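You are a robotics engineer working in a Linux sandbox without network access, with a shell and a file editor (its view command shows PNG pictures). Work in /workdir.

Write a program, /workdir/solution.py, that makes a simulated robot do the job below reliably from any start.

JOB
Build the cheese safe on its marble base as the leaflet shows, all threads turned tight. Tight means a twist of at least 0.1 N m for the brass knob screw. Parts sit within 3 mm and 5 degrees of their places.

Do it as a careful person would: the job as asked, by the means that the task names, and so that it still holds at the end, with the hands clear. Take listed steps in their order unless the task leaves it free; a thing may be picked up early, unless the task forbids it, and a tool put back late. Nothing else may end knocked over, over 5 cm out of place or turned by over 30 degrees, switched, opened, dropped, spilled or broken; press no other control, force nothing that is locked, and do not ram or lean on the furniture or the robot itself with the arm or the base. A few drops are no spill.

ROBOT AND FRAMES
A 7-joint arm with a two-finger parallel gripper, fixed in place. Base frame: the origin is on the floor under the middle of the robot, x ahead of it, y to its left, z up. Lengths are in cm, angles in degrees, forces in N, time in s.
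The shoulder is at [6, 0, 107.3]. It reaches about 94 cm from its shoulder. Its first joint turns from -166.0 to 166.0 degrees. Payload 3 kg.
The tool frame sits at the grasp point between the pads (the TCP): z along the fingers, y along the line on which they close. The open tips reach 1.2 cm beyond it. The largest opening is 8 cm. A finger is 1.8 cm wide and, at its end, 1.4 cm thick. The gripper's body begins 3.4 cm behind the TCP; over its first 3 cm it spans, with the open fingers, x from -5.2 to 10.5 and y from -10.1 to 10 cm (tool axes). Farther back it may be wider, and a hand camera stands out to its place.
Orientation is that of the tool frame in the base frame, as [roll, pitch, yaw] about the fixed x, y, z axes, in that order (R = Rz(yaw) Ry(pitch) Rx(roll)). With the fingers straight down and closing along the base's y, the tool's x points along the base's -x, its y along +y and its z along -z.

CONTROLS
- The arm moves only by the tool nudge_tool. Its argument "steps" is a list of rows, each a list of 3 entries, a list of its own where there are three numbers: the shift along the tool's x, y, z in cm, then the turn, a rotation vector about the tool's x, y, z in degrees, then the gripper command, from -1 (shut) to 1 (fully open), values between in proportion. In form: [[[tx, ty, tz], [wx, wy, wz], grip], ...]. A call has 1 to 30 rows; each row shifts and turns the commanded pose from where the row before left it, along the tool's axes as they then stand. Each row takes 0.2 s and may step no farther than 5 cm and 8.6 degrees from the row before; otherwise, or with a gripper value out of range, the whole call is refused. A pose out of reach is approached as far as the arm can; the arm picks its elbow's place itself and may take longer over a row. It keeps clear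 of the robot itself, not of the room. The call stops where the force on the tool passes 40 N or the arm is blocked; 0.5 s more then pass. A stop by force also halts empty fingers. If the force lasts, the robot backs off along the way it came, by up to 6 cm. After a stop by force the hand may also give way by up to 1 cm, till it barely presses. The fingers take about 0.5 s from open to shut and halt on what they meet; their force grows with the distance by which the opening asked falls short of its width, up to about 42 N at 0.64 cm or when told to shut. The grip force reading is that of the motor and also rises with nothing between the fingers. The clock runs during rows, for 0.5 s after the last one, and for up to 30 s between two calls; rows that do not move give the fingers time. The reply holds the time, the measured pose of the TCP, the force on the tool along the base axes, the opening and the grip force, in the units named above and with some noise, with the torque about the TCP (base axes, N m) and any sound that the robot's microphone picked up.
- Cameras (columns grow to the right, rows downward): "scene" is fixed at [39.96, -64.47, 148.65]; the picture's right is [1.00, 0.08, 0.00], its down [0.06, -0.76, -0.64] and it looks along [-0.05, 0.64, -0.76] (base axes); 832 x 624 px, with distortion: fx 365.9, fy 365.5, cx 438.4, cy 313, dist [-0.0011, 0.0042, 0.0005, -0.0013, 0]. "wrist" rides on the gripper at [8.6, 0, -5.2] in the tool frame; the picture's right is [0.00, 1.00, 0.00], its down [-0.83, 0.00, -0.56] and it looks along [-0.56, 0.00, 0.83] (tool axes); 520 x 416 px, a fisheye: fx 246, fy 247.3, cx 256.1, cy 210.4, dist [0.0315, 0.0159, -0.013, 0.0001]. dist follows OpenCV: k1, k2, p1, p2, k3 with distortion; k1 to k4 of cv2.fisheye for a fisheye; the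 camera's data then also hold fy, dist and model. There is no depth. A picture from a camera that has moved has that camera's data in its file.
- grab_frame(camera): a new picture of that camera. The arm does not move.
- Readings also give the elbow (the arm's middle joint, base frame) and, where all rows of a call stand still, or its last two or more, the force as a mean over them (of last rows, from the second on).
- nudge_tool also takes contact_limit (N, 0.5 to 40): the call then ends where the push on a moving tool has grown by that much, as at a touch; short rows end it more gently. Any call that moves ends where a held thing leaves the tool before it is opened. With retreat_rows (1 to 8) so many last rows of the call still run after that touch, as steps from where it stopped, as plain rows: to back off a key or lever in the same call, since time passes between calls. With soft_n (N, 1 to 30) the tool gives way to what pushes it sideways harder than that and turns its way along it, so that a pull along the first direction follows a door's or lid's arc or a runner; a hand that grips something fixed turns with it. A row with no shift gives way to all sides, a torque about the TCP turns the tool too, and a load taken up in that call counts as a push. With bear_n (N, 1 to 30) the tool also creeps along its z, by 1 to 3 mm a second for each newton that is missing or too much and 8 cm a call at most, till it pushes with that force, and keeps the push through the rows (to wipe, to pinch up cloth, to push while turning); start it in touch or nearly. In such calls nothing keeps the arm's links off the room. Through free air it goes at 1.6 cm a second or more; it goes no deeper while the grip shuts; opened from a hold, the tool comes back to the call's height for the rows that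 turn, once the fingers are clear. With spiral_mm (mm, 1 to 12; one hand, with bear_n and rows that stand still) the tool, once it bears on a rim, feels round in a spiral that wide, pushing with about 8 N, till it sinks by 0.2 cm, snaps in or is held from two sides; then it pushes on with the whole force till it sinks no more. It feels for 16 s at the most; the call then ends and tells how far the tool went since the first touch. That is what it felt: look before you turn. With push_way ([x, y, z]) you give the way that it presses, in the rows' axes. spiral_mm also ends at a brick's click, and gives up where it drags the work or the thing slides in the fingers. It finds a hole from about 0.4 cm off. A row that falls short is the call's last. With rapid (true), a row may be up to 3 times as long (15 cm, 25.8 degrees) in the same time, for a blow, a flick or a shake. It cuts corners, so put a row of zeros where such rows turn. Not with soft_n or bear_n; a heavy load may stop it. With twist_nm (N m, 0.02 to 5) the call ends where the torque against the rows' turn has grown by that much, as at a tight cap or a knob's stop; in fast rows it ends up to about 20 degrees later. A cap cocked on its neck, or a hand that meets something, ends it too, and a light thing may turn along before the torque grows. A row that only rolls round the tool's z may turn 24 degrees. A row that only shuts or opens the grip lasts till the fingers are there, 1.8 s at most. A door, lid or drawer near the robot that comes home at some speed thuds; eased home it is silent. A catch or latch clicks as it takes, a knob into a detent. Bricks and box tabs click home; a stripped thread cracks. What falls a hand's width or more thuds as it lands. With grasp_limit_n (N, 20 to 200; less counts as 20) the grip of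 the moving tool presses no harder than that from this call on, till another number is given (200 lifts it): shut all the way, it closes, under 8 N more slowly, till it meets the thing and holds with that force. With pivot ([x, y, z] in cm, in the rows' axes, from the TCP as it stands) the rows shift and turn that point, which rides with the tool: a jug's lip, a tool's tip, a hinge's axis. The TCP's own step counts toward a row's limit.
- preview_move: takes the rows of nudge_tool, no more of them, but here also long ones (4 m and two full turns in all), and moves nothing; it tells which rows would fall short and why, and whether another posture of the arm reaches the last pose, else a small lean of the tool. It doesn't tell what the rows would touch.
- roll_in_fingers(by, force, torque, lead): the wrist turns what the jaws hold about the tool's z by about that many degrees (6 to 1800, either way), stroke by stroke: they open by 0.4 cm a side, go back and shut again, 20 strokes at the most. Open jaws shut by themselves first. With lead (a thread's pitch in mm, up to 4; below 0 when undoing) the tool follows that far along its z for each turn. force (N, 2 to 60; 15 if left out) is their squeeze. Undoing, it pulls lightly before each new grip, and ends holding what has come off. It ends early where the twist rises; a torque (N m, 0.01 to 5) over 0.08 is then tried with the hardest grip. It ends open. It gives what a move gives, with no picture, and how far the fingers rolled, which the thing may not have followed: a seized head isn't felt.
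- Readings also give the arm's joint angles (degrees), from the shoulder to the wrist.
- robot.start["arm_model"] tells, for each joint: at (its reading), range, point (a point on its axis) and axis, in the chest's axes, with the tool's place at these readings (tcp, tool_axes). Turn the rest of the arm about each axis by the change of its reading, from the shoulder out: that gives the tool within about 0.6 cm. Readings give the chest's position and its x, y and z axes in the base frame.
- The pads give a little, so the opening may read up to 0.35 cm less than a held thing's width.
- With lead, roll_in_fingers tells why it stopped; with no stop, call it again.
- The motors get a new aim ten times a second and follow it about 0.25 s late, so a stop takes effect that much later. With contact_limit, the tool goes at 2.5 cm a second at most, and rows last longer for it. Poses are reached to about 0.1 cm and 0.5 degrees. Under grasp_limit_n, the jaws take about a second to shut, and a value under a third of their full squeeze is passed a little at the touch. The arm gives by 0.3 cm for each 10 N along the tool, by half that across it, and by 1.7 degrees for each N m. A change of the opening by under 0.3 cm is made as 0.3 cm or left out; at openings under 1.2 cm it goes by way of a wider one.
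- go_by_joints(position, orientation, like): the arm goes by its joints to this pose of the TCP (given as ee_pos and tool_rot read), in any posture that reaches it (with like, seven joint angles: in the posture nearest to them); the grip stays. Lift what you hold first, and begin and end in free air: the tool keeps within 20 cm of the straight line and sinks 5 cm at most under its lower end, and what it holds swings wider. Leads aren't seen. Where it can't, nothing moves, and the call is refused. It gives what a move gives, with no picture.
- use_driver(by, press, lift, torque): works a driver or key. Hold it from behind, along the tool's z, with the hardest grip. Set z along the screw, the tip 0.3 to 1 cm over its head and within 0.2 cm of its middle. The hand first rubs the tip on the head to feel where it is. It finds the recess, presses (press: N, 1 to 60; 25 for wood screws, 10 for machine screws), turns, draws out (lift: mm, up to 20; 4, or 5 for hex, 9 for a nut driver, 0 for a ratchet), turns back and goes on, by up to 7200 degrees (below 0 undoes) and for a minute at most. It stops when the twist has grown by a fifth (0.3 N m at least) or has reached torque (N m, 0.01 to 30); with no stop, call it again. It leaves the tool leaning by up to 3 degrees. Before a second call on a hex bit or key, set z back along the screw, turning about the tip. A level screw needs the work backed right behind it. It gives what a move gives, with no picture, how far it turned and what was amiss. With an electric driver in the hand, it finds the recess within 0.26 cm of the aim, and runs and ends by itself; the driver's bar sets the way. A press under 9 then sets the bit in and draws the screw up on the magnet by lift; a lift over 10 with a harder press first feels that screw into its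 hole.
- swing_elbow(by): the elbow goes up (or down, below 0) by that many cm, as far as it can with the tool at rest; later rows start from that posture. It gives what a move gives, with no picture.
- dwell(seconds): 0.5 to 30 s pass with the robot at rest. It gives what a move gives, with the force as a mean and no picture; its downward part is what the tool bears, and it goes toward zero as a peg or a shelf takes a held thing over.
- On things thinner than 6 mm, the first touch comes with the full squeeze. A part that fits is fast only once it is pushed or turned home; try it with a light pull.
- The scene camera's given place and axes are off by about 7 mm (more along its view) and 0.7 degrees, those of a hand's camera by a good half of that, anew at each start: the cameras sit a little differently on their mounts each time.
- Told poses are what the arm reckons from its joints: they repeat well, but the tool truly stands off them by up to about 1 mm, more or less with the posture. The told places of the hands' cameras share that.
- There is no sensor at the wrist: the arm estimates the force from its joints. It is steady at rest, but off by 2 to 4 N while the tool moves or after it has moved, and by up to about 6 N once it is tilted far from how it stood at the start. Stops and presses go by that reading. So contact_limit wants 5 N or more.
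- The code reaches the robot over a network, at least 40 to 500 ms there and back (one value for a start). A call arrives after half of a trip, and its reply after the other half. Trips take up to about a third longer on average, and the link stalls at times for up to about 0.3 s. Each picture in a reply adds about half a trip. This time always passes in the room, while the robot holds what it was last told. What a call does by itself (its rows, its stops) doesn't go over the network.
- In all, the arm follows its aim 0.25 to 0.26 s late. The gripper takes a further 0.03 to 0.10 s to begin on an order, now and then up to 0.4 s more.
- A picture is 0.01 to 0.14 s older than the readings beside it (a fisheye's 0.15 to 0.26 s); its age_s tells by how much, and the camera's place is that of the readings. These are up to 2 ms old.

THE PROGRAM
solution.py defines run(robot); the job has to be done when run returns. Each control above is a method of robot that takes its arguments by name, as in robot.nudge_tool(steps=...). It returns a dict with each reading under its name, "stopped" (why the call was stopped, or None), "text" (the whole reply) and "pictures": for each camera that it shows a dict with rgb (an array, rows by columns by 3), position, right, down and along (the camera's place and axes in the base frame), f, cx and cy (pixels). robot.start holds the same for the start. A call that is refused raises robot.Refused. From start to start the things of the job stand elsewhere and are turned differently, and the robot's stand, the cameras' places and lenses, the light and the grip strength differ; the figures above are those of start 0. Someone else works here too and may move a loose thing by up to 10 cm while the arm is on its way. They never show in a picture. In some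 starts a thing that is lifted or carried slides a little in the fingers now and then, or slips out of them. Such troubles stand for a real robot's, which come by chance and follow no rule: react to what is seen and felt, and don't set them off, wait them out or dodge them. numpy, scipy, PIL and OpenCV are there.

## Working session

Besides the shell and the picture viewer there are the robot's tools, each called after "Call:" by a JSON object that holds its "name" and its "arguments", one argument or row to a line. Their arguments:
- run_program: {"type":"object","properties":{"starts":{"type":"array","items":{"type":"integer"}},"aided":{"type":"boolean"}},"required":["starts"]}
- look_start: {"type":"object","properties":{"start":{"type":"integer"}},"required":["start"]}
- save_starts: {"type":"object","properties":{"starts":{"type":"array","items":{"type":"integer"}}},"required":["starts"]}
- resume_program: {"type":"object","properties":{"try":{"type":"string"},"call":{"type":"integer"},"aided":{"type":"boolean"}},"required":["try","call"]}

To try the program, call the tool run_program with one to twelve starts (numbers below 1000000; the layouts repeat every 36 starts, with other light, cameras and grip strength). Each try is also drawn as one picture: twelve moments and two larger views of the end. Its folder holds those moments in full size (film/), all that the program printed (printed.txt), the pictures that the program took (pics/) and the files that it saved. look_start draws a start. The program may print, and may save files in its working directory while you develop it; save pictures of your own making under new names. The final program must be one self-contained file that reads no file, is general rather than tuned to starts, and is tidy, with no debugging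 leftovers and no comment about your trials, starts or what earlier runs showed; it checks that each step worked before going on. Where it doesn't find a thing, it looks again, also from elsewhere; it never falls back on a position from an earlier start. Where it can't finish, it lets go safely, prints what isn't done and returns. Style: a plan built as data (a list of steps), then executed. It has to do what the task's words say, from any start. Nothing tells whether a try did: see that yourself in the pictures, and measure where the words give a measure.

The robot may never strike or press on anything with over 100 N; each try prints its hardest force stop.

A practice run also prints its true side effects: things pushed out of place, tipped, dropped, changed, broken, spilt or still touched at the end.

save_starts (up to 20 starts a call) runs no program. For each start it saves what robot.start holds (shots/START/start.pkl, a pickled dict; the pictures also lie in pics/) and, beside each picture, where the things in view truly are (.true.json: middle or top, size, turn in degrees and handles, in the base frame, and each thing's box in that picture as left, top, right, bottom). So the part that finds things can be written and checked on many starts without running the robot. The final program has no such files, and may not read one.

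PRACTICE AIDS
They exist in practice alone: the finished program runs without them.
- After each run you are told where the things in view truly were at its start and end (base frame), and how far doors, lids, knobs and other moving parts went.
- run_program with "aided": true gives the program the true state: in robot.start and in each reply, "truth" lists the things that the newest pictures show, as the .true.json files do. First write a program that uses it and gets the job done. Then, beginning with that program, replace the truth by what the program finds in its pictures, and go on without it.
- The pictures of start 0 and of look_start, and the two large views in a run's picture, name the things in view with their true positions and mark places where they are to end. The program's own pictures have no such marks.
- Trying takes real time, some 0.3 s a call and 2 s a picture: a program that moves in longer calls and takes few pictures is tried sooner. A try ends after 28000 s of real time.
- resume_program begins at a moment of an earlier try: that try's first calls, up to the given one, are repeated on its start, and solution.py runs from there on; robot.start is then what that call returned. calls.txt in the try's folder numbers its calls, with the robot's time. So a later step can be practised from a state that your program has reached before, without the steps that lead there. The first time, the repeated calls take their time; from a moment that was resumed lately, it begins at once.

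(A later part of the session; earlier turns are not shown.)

```bash
cd /workdir; cat src/f_arm.py src/g_bench.py
```

```text
# --------------------------------------------------------------------------------------- arm

SHOULDER = np.array([6.0, 0.0, 107.3])
UPPER_ARM, FOREARM, HAND_LONG, WRIST_OFFSET = 32.65, 39.25, 20.7, 8.8
DOWN = np.diag([-1.0, 1.0, -1.0])
OPEN, TIP, FINGER_HALF = 8.0, 1.2, 0.9
HAND_BOXES = np.array([[(-2.7, -10.4, -10), (2.7, 10.4, -3.4)],      # palm
                       [(-5.3, -2.6, -9), (11.0, 2.6, -3.5)],        # camera and its counterpart
                       [(-3.7, -10.2, -16), (3.7, 0, -10)]])         # the lug on the flange


class Trouble(Exception):
    """A step did not go as planned."""


def azimuth(p):
    return heading(p - SHOULDER)


def around(distance, angle, z):
    """The point at that distance and azimuth from the shoulder, and at that height."""
    return SHOULDER * (1, 1, 0) + distance * toward(angle) + z * Z


def pointing(yaw, tilt=0.0):
    """Fingers down with the camera behind the given heading, then tipped toward that heading."""
    return turn(yaw * Z) @ DOWN @ turn(-tilt * Y)


def hand_yaw(R):
    return heading(-(swing(R[:, 2], -Z) @ R)[:, 0])


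def wrist_of(tool):
    """Where the wrist joint sits for a pose of the tool."""
    along = tool.R[:, 2]
    back = tool.p - HAND_LONG * along
    out = back - SHOULDER
    return back - WRIST_OFFSET * unit(out - along * (out @ along))


def spare_reach(tool):
    return UPPER_ARM + FOREARM - norm(wrist_of(tool) - SHOULDER)


def wrist_roll(tool):
    """The hand's heading relative to the arm, unwrapped about the middle of the last joint's range."""
    return wrap(hand_yaw(tool.R) - azimuth(tool.p) - 45) + 45


def spare_roll(tool):
    return 164 - abs(wrist_roll(tool) - 45)


def within_reach(tool, spare=1.2):
    """The pose, drawn toward the robot as far as the arm's length asks."""
    for _ in range(3):
        tool = tool.shifted(-max(0.0, spare - spare_reach(tool)) * toward(azimuth(tool.p)))
    return tool


def lowest(tool, boxes=HAND_BOXES):
    """The height of the lowest corner of boxes that ride on the tool."""
    return tool.p[2] + (boxes * tool.R[2]).min(1).sum(1).min()


def clearance(tool, opening, cloud):
    """How far the hand and the forearm stay from the points."""
    cloud = cloud[np.abs(cloud[:, :2] - tool.p[:2]).max(1) < 35]
    if not len(cloud):
        return 20.0
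    local, inner = tool.inverse()(cloud), opening / 2
    fingers = [[(-half, a, low), (half, b, high)]
               for half, thick, low, high in ((FINGER_HALF, 1.4, -TIP, TIP), (1.1, 2.7, -3.4, -TIP))
               for a, b in ((inner, inner + thick), (-inner - thick, -inner))]
    beyond = [np.maximum(low - local, local - high) for low, high in np.concatenate([HAND_BOXES, fingers])]
    beyond.append(np.c_[np.hypot(local[:, 0], local[:, 1]) - 5.3, np.abs(local[:, 2] + 18.5) - 8.7])
    gaps = [(np.linalg.norm(np.maximum(b, 0), axis=1) + np.minimum(b.max(1), 0)).min() for b in beyond]

    wrist = wrist_of(tool)
    span = min(norm(wrist - SHOULDER), UPPER_ARM + FOREARM)
    out = unit(wrist - SHOULDER)
    ahead = (span ** 2 + UPPER_ARM ** 2 - FOREARM ** 2) / (2 * span)
    elbow = SHOULDER + ahead * out + np.sqrt(max(UPPER_ARM ** 2 - ahead ** 2, 0)) * unit(Z - out[2] * out)
    right = unit(np.cross(tool.R[:, 2], wrist - elbow))
    for a, b in ((wrist, elbow), (wrist + 7.5 * right, elbow), (wrist, wrist + 7.5 * right)):
        share = np.clip((cloud - a) @ (b - a) / norm(b - a) ** 2, 0, 1)
        gaps.append(np.linalg.norm(cloud - a - share[:, None] * (b - a), axis=1).min() - 5.8)
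    return min(gaps)


def eased(length, pace, first, last):
    """Shares of a way, in steps that grow from first to pace and shrink again to last."""
    rising, falling = [], []
    while sum(rising) + sum(falling) < length or not falling:
        up, down = min(pace, first * 1.8 ** len(rising)), min(pace, last * 1.8 ** len(falling))
        if down <= up or not falling:
            falling.append(down)
        else:
            rising.append(up)
    steps = np.array(rising + falling[::-1])
    return np.cumsum(steps) / steps.sum()


def straight(start, end, pace=3.0, first=0.7, last=0.3, spin=None):
    """Poses along a straight way; spin is the change of heading where it isn't the short way round."""
    yaws = hand_yaw(start.R), hand_yaw(end.R)
    tips = [turn_of(pointing(yaw).T @ pose.R) for yaw, pose in zip(yaws, (start, end))]
    if spin is None:
        spin = wrap(yaws[1] - yaws[0])
    length = max(norm(end.p - start.p), (abs(spin) + norm(tips[1] - tips[0])) * pace / 7.5)
    return [Pose(start.p + share * (end.p - start.p),
                 pointing(yaws[0] + share * spin) @ turn(tips[0] + share * (tips[1] - tips[0])))
            for share in eased(length, pace, min(first, pace), min(last, pace))]


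class Arm:
    """The robot's controls in terms of poses."""

    def __init__(self, robot):
        self.robot, self.opening, self.last_view = robot, OPEN, None
        self.note(robot.start)
        self.told_mount = self.mount = self.pose.inverse() @ told_camera(robot.start["pictures"]["wrist"])

    def note(self, reply, aim=None, pressing=False):
        """Takes over a reply. The aim is the commanded pose, which the arm follows in small jumps."""
        self.pose = Pose(reply["ee_pos"],
                         Rotation.from_euler("xyz", reply["tool_rot"], degrees=True).as_matrix())
        self.width, self.stopped = reply["width"], reply["stopped"]
        self.last_joint = reply["joint angles"][6]
        if aim is None or self.stopped:
            self.aim = self.pose
        elif pressing:
            self.aim = aim
        else:
            self.aim = Pose(self.pose.p + np.clip(aim.p - self.pose.p, -0.08, 0.08),
                            turn(np.clip(turn_of(aim.R @ self.pose.R.T), -0.33, 0.33)) @ self.pose.R)
        dbg_reply(reply)

    def follow(self, path, pressing=False, **options):
        """Goes through the poses and then rests; tells whether it got to the end."""
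        poses = [self.aim] + list(path)
        poses += [poses[-1]] * 3
        for i in range(0, len(poses) - 1, 30):
            batch = poses[i:i + 31]
            steps = [a.inverse() @ b for a, b in zip(batch, batch[1:])]
            rows = [[s.p.tolist(), turn_of(s.R).tolist(), 2 * self.opening / OPEN - 1] for s in steps]
            self.note(self.robot.nudge_tool(steps=rows, **options), batch[-1], pressing)
            if "left the tool" in (self.stopped or ""):
                raise Trouble("it slipped out of the fingers")
            if self.stopped:
                return False
        return True

    def go(self, path, **options):
        """A move that expects to meet nothing."""
        if not self.follow(path, **options):
            raise Trouble(f"the arm was stopped ({self.stopped})")

    def move(self, goal, pace=2.0):
        self.go(straight(self.aim, goal, pace))

    def creep(self, goal, limit=9.0):
        """A slow move among things that expects to meet nothing."""
        spare = min(1.2, spare_reach(self.aim), spare_reach(goal))
        self.go([within_reach(pose, spare) for pose in straight(self.aim, goal, 1.5)], contact_limit=limit)

    def feel(self, goal, limit=6.0, pace=0.2):
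        """A slow straight move that ends at a touch; tells whether it got to the goal."""
        return self.follow(straight(self.aim, goal, pace), pressing=True, contact_limit=limit)

    def route(self, goal):
        """The way up to the goal's height and the way across to it."""
        start = self.aim
        spare = min(1.2, spare_reach(start))
        top = start.raised(max(0.0, goal.p[2] - start.p[2]))
        rise = [within_reach(pose, spare) for pose in straight(start, top, last=1.5)]
        rolled = wrap(wrist_roll(start) + self.last_joint) - self.last_joint
        spin = wrist_roll(goal) + azimuth(goal.p) - rolled - azimuth(start.p)
        spare = min(spare, spare_reach(goal))
        return rise, [within_reach(pose, spare) for pose in straight(rise[-1], goal, 3.5, spin=spin)]

    def grip(self, opening):
        self.opening = float(np.clip(opening, 0, OPEN))
        self.follow([], pressing=True)

    def picture(self):
        picture = self.robot.grab_frame(camera="wrist")["pictures"]["wrist"]
        self.pose = Pose(self.pose.p, told_camera(picture).R @ self.told_mount.R.T)
        self.last_view = View(picture, self.pose, self.width, self.mount)
        return self.last_view

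# ------------------------------------------------------------------------------------- bench

TALLEST = 21.2          # nothing on the table but the leaflet stands higher than the driver
SURVEY = ([(48, a, 108, -8) for a in (55, 75, 95)] + [(68, a, 106, -15) for a in range(85, -16, -20)]
          + [(48, a, 108, -8) for a in (-25, -5, 15, 35)])      # distance, azimuth, height, tilt
CONTENTS = {"stand": [("post", (x, y, SEAT)) for x, y in PITS],
            "rack": [("panel", (x, y, SEAT)) for x, y in SLOTS],
            "block": [("screw", (0, -3, 3.2)), ("driver", (0, 3, 0.5))]}
SLID_ON_TABLE = grid(x=(1.5, 0.15), y=(1.5, 0.15), rz=(4.5, 1.5))


class Thing:
    """Something on the table. One that is carried by another, or by the arm, is placed in that frame."""

    def __init__(self, kind, place=None, carrier=None):
        self.kind, self.shape, self.place, self.carrier = kind, SHAPES[kind], place, carrier
        self.lost = False

    @property
    def pose(self):
        return self.carrier.pose @ self.place if self.carrier else self.place

    @pose.setter
    def pose(self, pose):
        self.place = self.carrier.pose.inverse() @ pose if self.carrier else pose

    @property
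    def ground(self):
        """What stands on the table for it: its holder, or itself."""
        return self.carrier if isinstance(self.carrier, Thing) else self

    def hand_to(self, carrier):
        pose, self.carrier = self.pose, carrier
        self.pose = pose


class Bench:
    """What is known of the table, and the ways to move over it and to look at it."""

    def __init__(self, arm):
        self.arm, self.things = arm, []
        self.table_z = self.table_tint = self.table_top = None

    def all(self, kind):
        return [thing for thing in self.things if thing.kind == kind]

    def one(self, kind):
        return self.all(kind)[0]

    def load(self, carrier):
        return [thing for thing in self.things if thing.carrier is carrier]

    def obstacles(self, *exempt):
        clouds = [thing.pose(thing.shape.cloud) for thing in self.things
                  if thing not in exempt and thing.carrier is not self.arm and not thing.lost]
        return np.vstack(clouds + [np.zeros((0, 3))])

    # Moving

    def safe_height(self, R):
        """The height at which the hand and what it holds pass over everything but the leaflet."""
        tool = Pose(R=R)
        low = min([lowest(tool), -1.5] + [(tool @ thing.place)(thing.shape.cloud)[:, 2].min()
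                                          for thing in self.load(self.arm)])
        in_hand = any(thing.kind == "driver" for thing in self.load(self.arm))
        return self.table_z + (ROD_TOP + 1.5 if in_hand else TALLEST) + 2 - low

    def fly(self, goal):
        """Goes over everything to above the goal, as near as the arm reaches at that height."""
        arm = self.arm
        least = max(goal.p[2], self.safe_height(goal.R), self.safe_height(arm.aim.R))
        leaflet = np.vstack([thing.pose(thing.shape.cloud) for thing in self.all("leaflet")] + [-99 * Z])
        tree = cKDTree(leaflet)
        for height in least + np.arange(0, 12, 2.0):
            over = within_reach(goal.raised(height - goal.p[2]))
            rise, across = arm.route(over)
            if all(clearance(tool, arm.opening, leaflet) > 1.5 and
                   all(tree.query((tool @ held.place)(held.shape.cloud))[0].min() > 2.5
                       for held in self.load(arm)) for tool in across):
                break
        arm.go(rise + across)
        if arm.aim.gap(over)[0] > 0.3 or arm.aim.gap(over)[1] > 1:
            arm.move(over)

    def rise(self):
        """Draws the hand straight up, with care, to where it can fly."""
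        arm = self.arm
        lack = self.safe_height(arm.aim.R) - arm.aim.p[2]
        if lack > 0:
            arm.creep(within_reach(arm.aim.raised(min(lack, 3)), 0.3), 20)
            arm.creep(within_reach(arm.aim.raised(max(lack - 3, 0))), 20)

    def look_from(self, tool):
        self.fly(tool)
        return self.arm.picture()

    # Measuring

    def outline_of(self, thing):
        """The shape of a thing with all that sits in it."""
        shape = Shape().include(thing.shape, Pose())
        for part in self.load(thing):
            shape.include(part.shape, part.place)
        return shape

    def blockers(self, thing, tool, near):
        """What may hide a thing near a point from the camera."""
        return [(other.shape, tool @ other.place if other.carrier is self.arm else other.pose)
                for other in self.things if thing not in (other, other.carrier) and not other.lost
                and (other.carrier is self.arm or norm(other.pose.p - near) < 35)]

    def fit(self, thing, views, spread, pose=None, **options):
        """Fits a thing, with all that sits in it, to the pictures."""
        shape, pose = self.outline_of(thing), pose or thing.pose
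        for view in views:
            view.blockers = self.blockers(thing, view.tool, pose.p)
        fit = fit_pose(views, shape, pose, spread, **options)
        dbg_fit(thing, views, shape, pose, fit)
        return fit

    def confirm(self, thing, view, doubt=0.3):
        """Whether a thing that stands on the table is about where it was; its place is refined if so."""
        spin = 0 if thing.kind in ROUND else 3 * doubt
        fit = self.fit(thing, [view], (doubt, doubt, 0.04, 0, 0, spin), moves=SLID_ON_TABLE, enough=0.74)
        if fit.quality < 0.58 or fit.count < 20:
            return False
        thing.pose = Pose.upright([*fit.pose.p[:2], self.table_z], fit.pose.yaw)
        return True

    # Finding

    def survey(self, turned=0.0):
        """Pictures of the whole table, from high up."""
        arm, views = self.arm, []
        for distance, angle, height, tilt in SURVEY:
            angle += turned
            tool = Pose(around(distance, angle, height), pointing(angle, tilt))
            if self.table_z is None:
                arm.go(sum(arm.route(tool), []))
            else:
                self.fly(tool)
            views.append(arm.picture())
        return views

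    def chart(self, views, centre=None, half=None):
        low, high = ((-20, -65), (105, 105)) if centre is None else (centre[:2] - half, centre[:2] + half)
        for view in views:
            view.camera = view.tool @ self.arm.mount
            view.blockers = [(held.shape, view.tool @ held.place) for held in self.load(self.arm)]
        return Chart(views, self.table_tint, self.table_z, low, high)

    def find(self, thing, chart, yaws=None, rough=False):
        """Looks for a thing in the chart and checks the likeliest places by their edges."""
        period, least, looks = LOOKS[thing.kind]
        if any(part.kind == "roof" for part in self.load(thing)):
            looks = [(material, ROOF_SEAT + height, *rest) for material, height, *rest in LOOKS["roof"][2]]
        distances = np.linalg.norm(chart.places - SHOULDER[:2], axis=-1)
        allowed = chart.within(self.table_top, 1.0) & (distances > 28) & (distances < 108)
        if thing.lost:
            for other in self.things:
                if not other.lost and other.carrier is None:
                    allowed &= ~chart.within(other.pose(other.shape.cloud))
        spread = (0.5, 0.5, 1.5 * rough, 3 * (thing.kind == "leaflet"), 0, 3 * (thing.kind not in ROUND))
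        reaches = (10, 8, 6, 4, 3, 2) if rough or thing.kind == "leaflet" else (4, 3, 2, 1.5)
        found = []
        for score, pose in chart.candidates(looks, yaws or range(0, period or 1, 6), allowed, 3):
            if score > least and not (found and found[0][0] > score + 1):
                views = sorted(chart.views, key=lambda v: norm(v.camera.p - pose.p) - 99 * v.shows(pose.p[None])[0])
                fit = self.fit(thing, views[:1 if rough else 4], spread, pose, reaches=reaches,
                               moves=SLID_ON_TABLE, enough=0.74)
                if fit.quality > 0.55:
                    found.append((score + fit.quality, fit.pose))
        if found:
            thing.pose, thing.lost = max(found, key=lambda entry: entry[0])[1], False
        dbg("find", thing.kind, [(round(float(f[0]), 2), f[1].p) for f in found])
        return bool(found)

    def discover(self, kind, chart, **options):
        """Adds a thing, with what it holds, if the chart shows it."""
        thing = Thing(kind, Pose())
        group = [thing] + [Thing(part, Pose(at), thing) for part, at in CONTENTS.get(kind, [])]
        thing.lost = True
        self.things += group
        if not self.find(thing, chart, range(-150, 30, 4) if kind == "leaflet" else None, **options):
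            del self.things[-len(group):]
        return not thing.lost

    def find_again(self, thing):
        """Looks for a thing that is no longer where it was: nearby first, then everywhere."""
        dbg("find again", thing.kind)
        was, facing = thing.pose, azimuth(thing.pose.p)
        yaws = None if thing.kind in ROUND else list(was.yaw + np.arange(-45, 46, 5))
        views = [self.look_from(Pose(was.p + 32 * Z + 9 * toward(facing + side), pointing(facing + yaw, -8)))
                 for side, yaw in ((120, 0), (0, -20), (-120, 0))]
        if not (self.find(thing, self.chart(views, was.p, 28), yaws) or
                self.find(thing, self.chart(self.survey()), yaws)):
            raise Trouble(f"the {thing.kind} was not found again")

    def calibrate(self):
        """Finds the camera's true mount from views of the base, and the table's height by touch."""
        arm, base = self.arm, self.one("base")
        facing, start, views = azimuth(base.pose.p), base.pose, []
        for yaw, tilt, ahead in ((0, 20, -12), (-80, 0, 0), (0, -25, 6), (90, 0, 0), (170, 0, 0)):
            views.append(self.look_from(Pose(start.p + ahead * toward(facing + yaw), pointing(facing + yaw, tilt))))

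        def placed(x, view):
            return start.varied([*x[6:9], 0, 0, x[9]]), view.tool @ arm.told_mount.varied(x)

        def solve(x, doubt):
            sightings = [(view, base.shape, lambda x, view=view: placed(x, view)) for view in views]
            fit = fit_edges(sightings, [0.5] * 3 + [0.7] * 3 + [1, 1, doubt, 2], (4, 3, 2, 1.5, 1.5), x)
            dbg("calibration", fit.x, fit.quality, start.p)
            return fit, placed(fit.x, views[0])[0]

        marks = np.array([(x, y, SLAB) for x, y in CORNERS] + [ROD_TOP * Z])
        wide = grid(x=(2.4, 0.3), y=(2.4, 0.3), z=(2, 0.5), rz=(2, 2))
        seen = [view.project(self.fit(base, [view], (1, 1, 1, 1, 1, 2), moves=wide).pose(marks)) for view in views]

        def misses(x):
            return np.concatenate([x] + [(view.project(placed(x, view)[0](marks), placed(x, view)[1]) - uv).ravel()
                                         for view, uv in zip(views, seen)])

        fit, pose = solve(least_squares(misses, np.zeros(10), loss="soft_l1").x, 1.5)
        if fit.quality < 0.85:
            return False
        arm.grip(0)
        on_rod = Pose(pose.p + (ROD_TOP + TIP) * Z, pointing(facing + 170))
        arm.creep(on_rod.raised(1.5))
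        missed = arm.feel(on_rod.raised(-1.0), pace=0.1)
        touched = arm.pose.p[2] - ROD_TOP - TIP
        arm.move(arm.aim.raised(3))
        arm.grip(OPEN)
        if missed:
            return False
        start = pose.raised(touched - pose.p[2])
        fit, base.pose = solve(np.r_[fit.x[:6], np.zeros(4)], 0.03)
        self.table_z, arm.mount = base.pose.p[2], arm.told_mount.varied(fit.x)
        return True
```

```bash
cd /workdir; cat src/h_hands.py
```

```text
# ---------------------------------------------------------------------------------- handling

class Handling(NamedTuple):
    """How a kind of part is held."""
    height: float       # of the grasp point over the part's foot
    ledge: float        # of the surface under the fingertips over the part's foot
    width: float        # that the fingers read when they hold it
    opening: float      # of the fingers as they come in
    yaws: range         # the hand's possible headings in the part's frame
    tilts: tuple        # the hand's possible tilts
    play: tuple         # how much the part may shift and turn in the fingers, in the tool's axes


class Seat(NamedTuple):
    """Where a part can be put. The heights are those of its foot over the table."""
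    carrier: Thing      # None for the table
    place: Pose
    mouth: float        # where it enters
    release: float      # where it is let go

    def pose(self, height):
        place = self.carrier.pose @ self.place if self.carrier else self.place
        return place.raised(height - (self.place.p[2] if self.carrier else 0))


ANY_YAW, ANY_TILT = range(0, 360, 10), (0, 10, 15, -10, -15, -20, -24, -28, -32, -36, -40, -45)
ROUND_PLAY = (0.3, 0.1, 0.05, 0.5, 1, 0)
HANDLING = {
    "sleeve": Handling(4.1, 0.0, 2.3, 4.0, ANY_YAW, ANY_TILT, ROUND_PLAY),
    "shelf": Handling(2.1, 0.6, 2.7, 4.4, ANY_YAW, ANY_TILT, ROUND_PLAY),
    "post": Handling(10.5, 0.0, 2.17, 3.6, range(0, 360, 90), (0,), (0.2, 0.1, 0.04, 0.7, 1, 1)),
    "panel": Handling(9.8, 0.0, 0.55, 2.2, range(0, 360, 180), (0,), (0.2, 0.03, 0.04, 0.3, 0.7, 0.3)),
    "roof": Handling(2.55, ROOF_PLATE, 4.27, 6.4, ANY_YAW, ANY_TILT, (0.2, 0.1, 0.04, 0.3, 0.7, 1)),
    "knob": Handling(1.6, 0.0, 3.3, 5.0, ANY_YAW, ANY_TILT, ROUND_PLAY),
    "screw": Handling(2.75, 1.3, 0.9, 2.4, range(0, 360, 5), (10, -10), (0.3, 0.15, 0.03, 2, 2, 0)),
    "driver": Handling(17.7, 0.0, 3.15, 5.0, range(90, 360, 180), (0,), (0.1, 0.05, 0.04, 0.7, 1, 0)),
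}
HOLDER_HIGH = {"stand": SLAB, "rack": RACK_HIGH, "block": BLOCK_HIGH}
SLID_IN_FINGERS = grid(x=(1.0, 0.1), z=(1.0, 0.1), ry=(10, 1))
# Sideways offsets, in the part's frame, that are tried in turn when a part does not go in.
OFFSETS = [(0.1 * x, 0.1 * y) for x, y in ((0, 0), (0, 0), (0, 1), (0, -1), (1, 0), (-1, 0), (1, 1), (-1, -1),
                                           (1, -1), (-1, 1), (0, 2), (0, -2), (2, 0), (-2, 0))]


class Hands:
    """Taking parts and putting them in."""

    def __init__(self, bench):
        self.arm, self.bench = bench.arm, bench
        self.origin = self.bound_for = None       # the seats that the part in hand comes from and goes to

    @property
    def held(self):
        return next(iter(self.bench.load(self.arm)), None)

    def foot_height(self, part):
        return part.pose.p[2] - self.bench.table_z

    def see(self, thing, station):
        """Looks at a thing from over a station, and finds it again if it was moved."""
        for _ in range(3):
            view = self.bench.look_from(station())
            if self.bench.confirm(thing.ground, view):
                return view
            self.bench.find_again(thing.ground)
        raise Trouble(f"the {thing.ground.kind} could not be measured")

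    # Choosing a grasp

    def ease(self, tools, opening, cloud):
        """How comfortably the arm takes the poses: 1 with room to spare, below 0 where it can't."""
        ease = min(1.0, *(spare_roll(tool) / 12 for tool in tools), *(spare_reach(tool) / 1.3 for tool in tools),
                   lowest(tools[0]) - self.bench.table_z - 0.3)
        if ease < -1:
            return ease
        return min(ease, *(clearance(tool, opening, cloud) / 1.5 for tool in tools),
                   clearance(within_reach(tools[-1].raised(7)), opening, cloud) / 1.5)

    def approach(self, part, tool):
        """From where the hand comes in to a grasp."""
        if part.kind == "screw" and part.carrier:
            return tool.shifted(3 * part.carrier.pose.R @ -Y + 2 * Z)
        return tool.varied([0, 0, -4.5, 0, 0, 0])

    def best_seat(self, part, grasp, seats):
        """Of seats that are all alike, the easiest to reach with a grasp, and its ease."""
        carrier = seats[0].carrier
        cloud = self.bench.obstacles(part, carrier, *(self.bench.load(carrier) if carrier else []))

        def ease(seat):
            tools = [seat.pose(height) @ grasp for height in (seat.release, seat.mouth + 0.5)]
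            return self.ease(tools, HANDLING[part.kind].opening, cloud) - 0.0002 * abs(wrist_roll(tools[0]))

        return max(((ease(seat), seat) for seat in seats), key=lambda entry: entry[0])

    def choose_grasp(self, part, seats):
        """The best grasp, in the part's frame, for taking it and for putting it into one of the seats."""
        rule, options = HANDLING[part.kind], []
        cloud = self.bench.obstacles(part, *[part.carrier] * (part.kind == "screw"))
        for tilt in rule.tilts:
            tips = TIP * np.cos(np.radians(tilt)) + FINGER_HALF * np.sin(np.radians(abs(tilt)))
            for yaw in rule.yaws:
                grasp = Pose(max(rule.height, rule.ledge + tips + 0.12) * Z, pointing(yaw, tilt))
                tool = Pose.upright(part.pose.p, part.pose.yaw) @ grasp
                ease = self.ease([tool, self.approach(part, tool)], rule.opening, cloud)
                options.append((0.006 * abs(tilt) + 0.0002 * abs(wrist_roll(tool)), ease, grasp))
            if tilt == 0 and max(option[1] for option in options) == 1 and self.best_seat(part, grasp, seats)[0] > 0.9:
                break
        options = sorted(options, key=lambda option: option[0] - option[1])[:12]
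        options = [(cost, min(ease, self.best_seat(part, grasp, seats)[0]), grasp) for cost, ease, grasp in options]
        _, ease, grasp = min(options, key=lambda option: option[0] - option[1])
        dbg("grasp", part.kind, "yaw", hand_yaw(grasp.R), "tilt", angle_between(grasp.R[:, 2], -Z), (ease,))
        if ease < -0.4:
            raise Trouble(f"the hand cannot get at the {part.kind} or at its place")
        return grasp

    # Taking a part

    def come_near(self, part, seats):
        """Brings the open hand close to a part, measuring it on the way, and returns the grasp's pose."""
        arm, rule = self.arm, HANDLING[part.kind]
        arm.grip(rule.opening if part.kind == "screw" else min(OPEN, rule.opening + 2))
        for _ in range(4):
            planned, grasp = part.pose, self.choose_grasp(part, seats)

            def tool():
                return Pose.upright(part.pose.p, part.pose.yaw) @ grasp

            self.see(part, lambda: self.approach(part, tool()))
            if planned.gap(part.pose)[0] < 1.0:
                arm.creep(self.approach(part, tool()))
                if self.bench.confirm(part.ground, arm.picture(), 0.2):
                    return tool()
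        raise Trouble(f"the {part.kind} could not be measured")

    def pick(self, part, seats):
        """Takes a part in such a way that it can go into one of the seats."""
        arm, rule = self.arm, HANDLING[part.kind]
        tool = self.come_near(part, seats)
        before = self.approach(part, tool)
        arm.grip(rule.opening)
        if part.kind == "screw":
            arm.creep(tool.raised(0.5))
            if arm.feel(tool.raised(-0.5), pace=0.1):
                raise Trouble("the fingers did not meet what the screw stands in")
            arm.move(arm.aim.raised(0.1))
        else:
            arm.move(before)
            arm.creep(tool)
        arm.grip(0)
        dbg("width", part.kind, arm.width)
        if abs(arm.width - rule.width) > 0.25:
            arm.grip(rule.opening)
            arm.creep(before)
            raise Trouble(f"the fingers missed the {part.kind}")
        holder = part.carrier
        self.origin = Seat(holder, part.place, HOLDER_HIGH.get(holder and holder.kind, 0.7), self.foot_height(part))
        self.bound_for = None
        part.hand_to(arm)
        self.centre_in_fingers(part)
        if holder:
            arm.creep(within_reach(arm.aim.raised(self.origin.mouth - self.origin.release + 0.9), 0.3), 15)
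        if part.kind == "screw" or not holder:
            arm.creep(arm.aim.shifted(before.p - tool.p), 15)
        self.measure_hold(part, arm.picture())

    def centre_in_fingers(self, part):
        """The shutting fingers centre a part between them and square it up."""
        up, R = HANDLING[part.kind].height * Z, part.place.R
        if part.kind in ("post", "panel", "driver"):
            across = R[:, np.abs(R[1, :2]).argmax()]
            R = swing(across * np.sign(across[1]), Y) @ R
        part.place = Pose(part.place(up) * (1, 0, 1) - R @ up, R)

    def measure_hold(self, part, view):
        """Measures how a part sits in the fingers."""
        rule, shape = HANDLING[part.kind], HELD_SHAPES[part.kind]
        if abs(self.arm.width - rule.width) > 0.3:
            raise Trouble(f"the {part.kind} is no longer in the fingers")
        view.blockers = []
        pinch = Pose(part.pose(min(rule.height, part.shape.cloud[:, 2].max() - 0.2) * Z), view.tool.R)
        fit = fit_pose([view], shape, part.pose, rule.play, pinch, SLID_IN_FINGERS)
        dbg_fit(part, [view], shape, part.pose, fit, "held")
        if fit.quality > 0.45:
            part.pose = fit.pose

    # Putting it in

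    def lookout(self, part, carrier, tool):
        """A pose near the tool's from which the carrier shows past the part in the fingers."""
        view, shape, ahead = self.arm.last_view, self.bench.outline_of(carrier), toward(hand_yaw(tool.R))

        def merit(pose):
            count = len(view.imagined(pose, [(part.shape, pose @ part.place)]).sight(shape, carrier.pose)[0])
            return min(count, 90) - norm(pose.p - tool.p)

        return max((within_reach(tool.shifted(by * ahead)) for by in range(3, 22, 2)), key=merit)

    def insert(self, part, seats):
        """Brings a held part over a seat, lowers it until it is in, and lets go."""
        arm, bench = self.arm, self.bench
        seat = self.bound_for = self.best_seat(part, part.place.inverse(), seats)[1]
        carrier, in_sight = seat.carrier, seat.carrier and part.kind != "roof"

        def tool(height, offset=(0, 0)):
            return seat.pose(height) @ Pose([*offset, 0]) @ part.place.inverse()

        if in_sight:
            self.measure_hold(part, self.see(carrier, lambda: tool(seat.mouth)))
        elif carrier:
            self.see(carrier, lambda: self.lookout(part, carrier, tool(TALLEST + 2)))
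        bench.fly(tool(seat.mouth))
        arm.creep(tool(seat.mouth + 0.5))
        for offset in OFFSETS:
            view = arm.picture()
            self.measure_hold(part, view)
            if in_sight and not bench.confirm(carrier, view, 0.15):
                raise Trouble(f"the {carrier.kind} is not under the {part.kind}")
            arm.move(tool(seat.mouth + 0.3, offset))
            if not arm.feel(tool(seat.mouth - 0.6, offset), 7, 0.15):
                dbg("stuck", part.kind, offset, seat.pose(seat.mouth).inverse()(part.pose.p))
            if self.foot_height(part) < seat.mouth - 0.42:
                arm.feel(tool(seat.release - 0.35, offset), 9, 0.4)
                dbg("down", part.kind, offset, self.foot_height(part) - seat.release)
                if self.foot_height(part) < seat.release + 0.25:
                    return self.let_go(part, seat)
            arm.creep(arm.aim.raised(seat.mouth + 0.5 - self.foot_height(part)), 20)
        raise Trouble(f"the {part.kind} does not go in")

    def let_go(self, part, seat):
        arm = self.arm
        arm.grip(HANDLING[part.kind].opening)
        part.place, part.carrier = seat.place, seat.carrier
        arm.creep(within_reach(arm.aim.raised(6), 0.5))
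        if not self.sits(part, arm.picture()):
            part.hand_to(None)
            part.lost = True
            raise Trouble(f"the {part.kind} does not sit where it was put")

    def sits(self, part, view):
        """Whether a picture shows a part at its place."""
        fit = self.bench.fit(part, [view], (0.08, 0.08, 0.15, 0, 0, 0))
        return fit.quality > 0.5 and abs(fit.x[2]) < 0.3 or part.kind == "screw"

    def transfer(self, part, seats):
        if part.lost:
            self.retrieve(part)
        if part.carrier is not seats[0].carrier:
            if part is not self.held:
                self.pick(part, seats)
            self.insert(part, seats)

    def touch(self, point, R):
        """The height over the table at which the shut fingertips meet something at a point."""
        arm, tool = self.arm, Pose(point + TIP * Z, R)
        arm.grip(0)
        arm.creep(tool.raised(1.5))
        arm.feel(tool.raised(-0.4), 7, 0.15)
        height = arm.pose.p[2] - TIP - self.bench.table_z
        arm.move(arm.aim.raised(2))
        return height

    # After a mishap

    def recover(self):
        """Gets the hand clear and empty: a part that it still holds goes back to where it came from."""
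        part = self.held
        if part and abs(self.arm.width - HANDLING[part.kind].width) > 0.3:
            part.hand_to(None)
            part.lost = True
        self.bench.rise()
        if self.held:
            self.insert(part, [self.origin])

    def retrieve(self, part):
        """Finds a part that got away: in its seat, back in its holder or on the table."""
        bench, fell = self.bench, part.pose
        self.arm.grip(OPEN)
        for seat in (self.bound_for, self.origin):
            if seat and seat.carrier and norm((seat.pose(0).p - fell.p)[:2]) < 3:
                view = self.see(seat.carrier, lambda: Pose(seat.pose(0).p, pointing(azimuth(fell.p))))
                part.place, part.carrier = seat.place, seat.carrier
                if self.sits(part, view):
                    part.lost = False
                    return
        part.carrier, part.place = None, Pose.upright([*fell.p[:2], bench.table_z], fell.yaw)
        if part.kind not in LOOKS:
            dbg("GONE", part.kind, fell.p, [bench.look_from(Pose(fell.p, pointing(azimuth(fell.p) + a))).index for a in (0, 90)])
            raise Trouble(f"the {part.kind} was not found again")
        bench.find_again(part)

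    # Bringing things within reach

    def draw_near(self, holder, grasps, width, by, most):
        """Slides a holder toward the robot, holding it by one of the grasps, given in its frame."""
        arm, bench = self.arm, self.bench
        cloud = bench.obstacles(holder, *bench.load(holder))
        half, inward = holder.shape.cloud[:, :2].max(0), azimuth(holder.pose.p) + 180

        def room(shift):
            beyond = [np.abs(holder.pose.shifted(share * shift).inverse()(cloud)[:, :2]) - half
                      for share in (0.3, 0.65, 1)]
            corners = holder.pose.shifted(shift)([(x, y, 0) for x, y in rectangle(*2 * half)])
            on_table = min(cv2.pointPolygonTest(np.float32(bench.table_top), tuple(c[:2]), True) for c in corners)
            return min(1.5, on_table + 1, *(b.max(1).min() for b in beyond))

        def merit(grasp):
            tool = holder.pose @ grasp
            return self.ease([tool, tool.shifted(shift)], width + 2, cloud) - 0.002 * abs(wrist_roll(tool))

        shifts = [min(most, by / np.cos(np.radians(off))) * toward(inward + off) for off in range(-60, 61, 5)]
        shift = max(shifts, key=lambda s: room(s) - 0.1 * norm(s) + 2 * s @ toward(inward))
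        dbg("draw", holder.kind, shift, room(shift))
        if room(shift) < 0:
            raise Trouble(f"there is no room to draw the {holder.kind} nearer")
        grasp = max(grasps, key=merit)
        arm.grip(width + 2)
        self.see(holder, lambda: holder.pose @ grasp)
        arm.creep(within_reach((holder.pose @ grasp).raised(4), 0.3))
        arm.creep(holder.pose @ grasp)
        arm.grip(0)
        start = arm.pose.p
        if abs(arm.width - width) < 0.3:
            arm.feel(arm.aim.shifted(shift), 30, 0.25)
        arm.grip(width + 2)
        holder.pose = holder.pose.shifted((arm.pose.p - start) * (1, 1, 0))
        arm.creep(within_reach(arm.aim.raised(5)))
        self.see(holder, lambda: holder.pose @ grasp)
```

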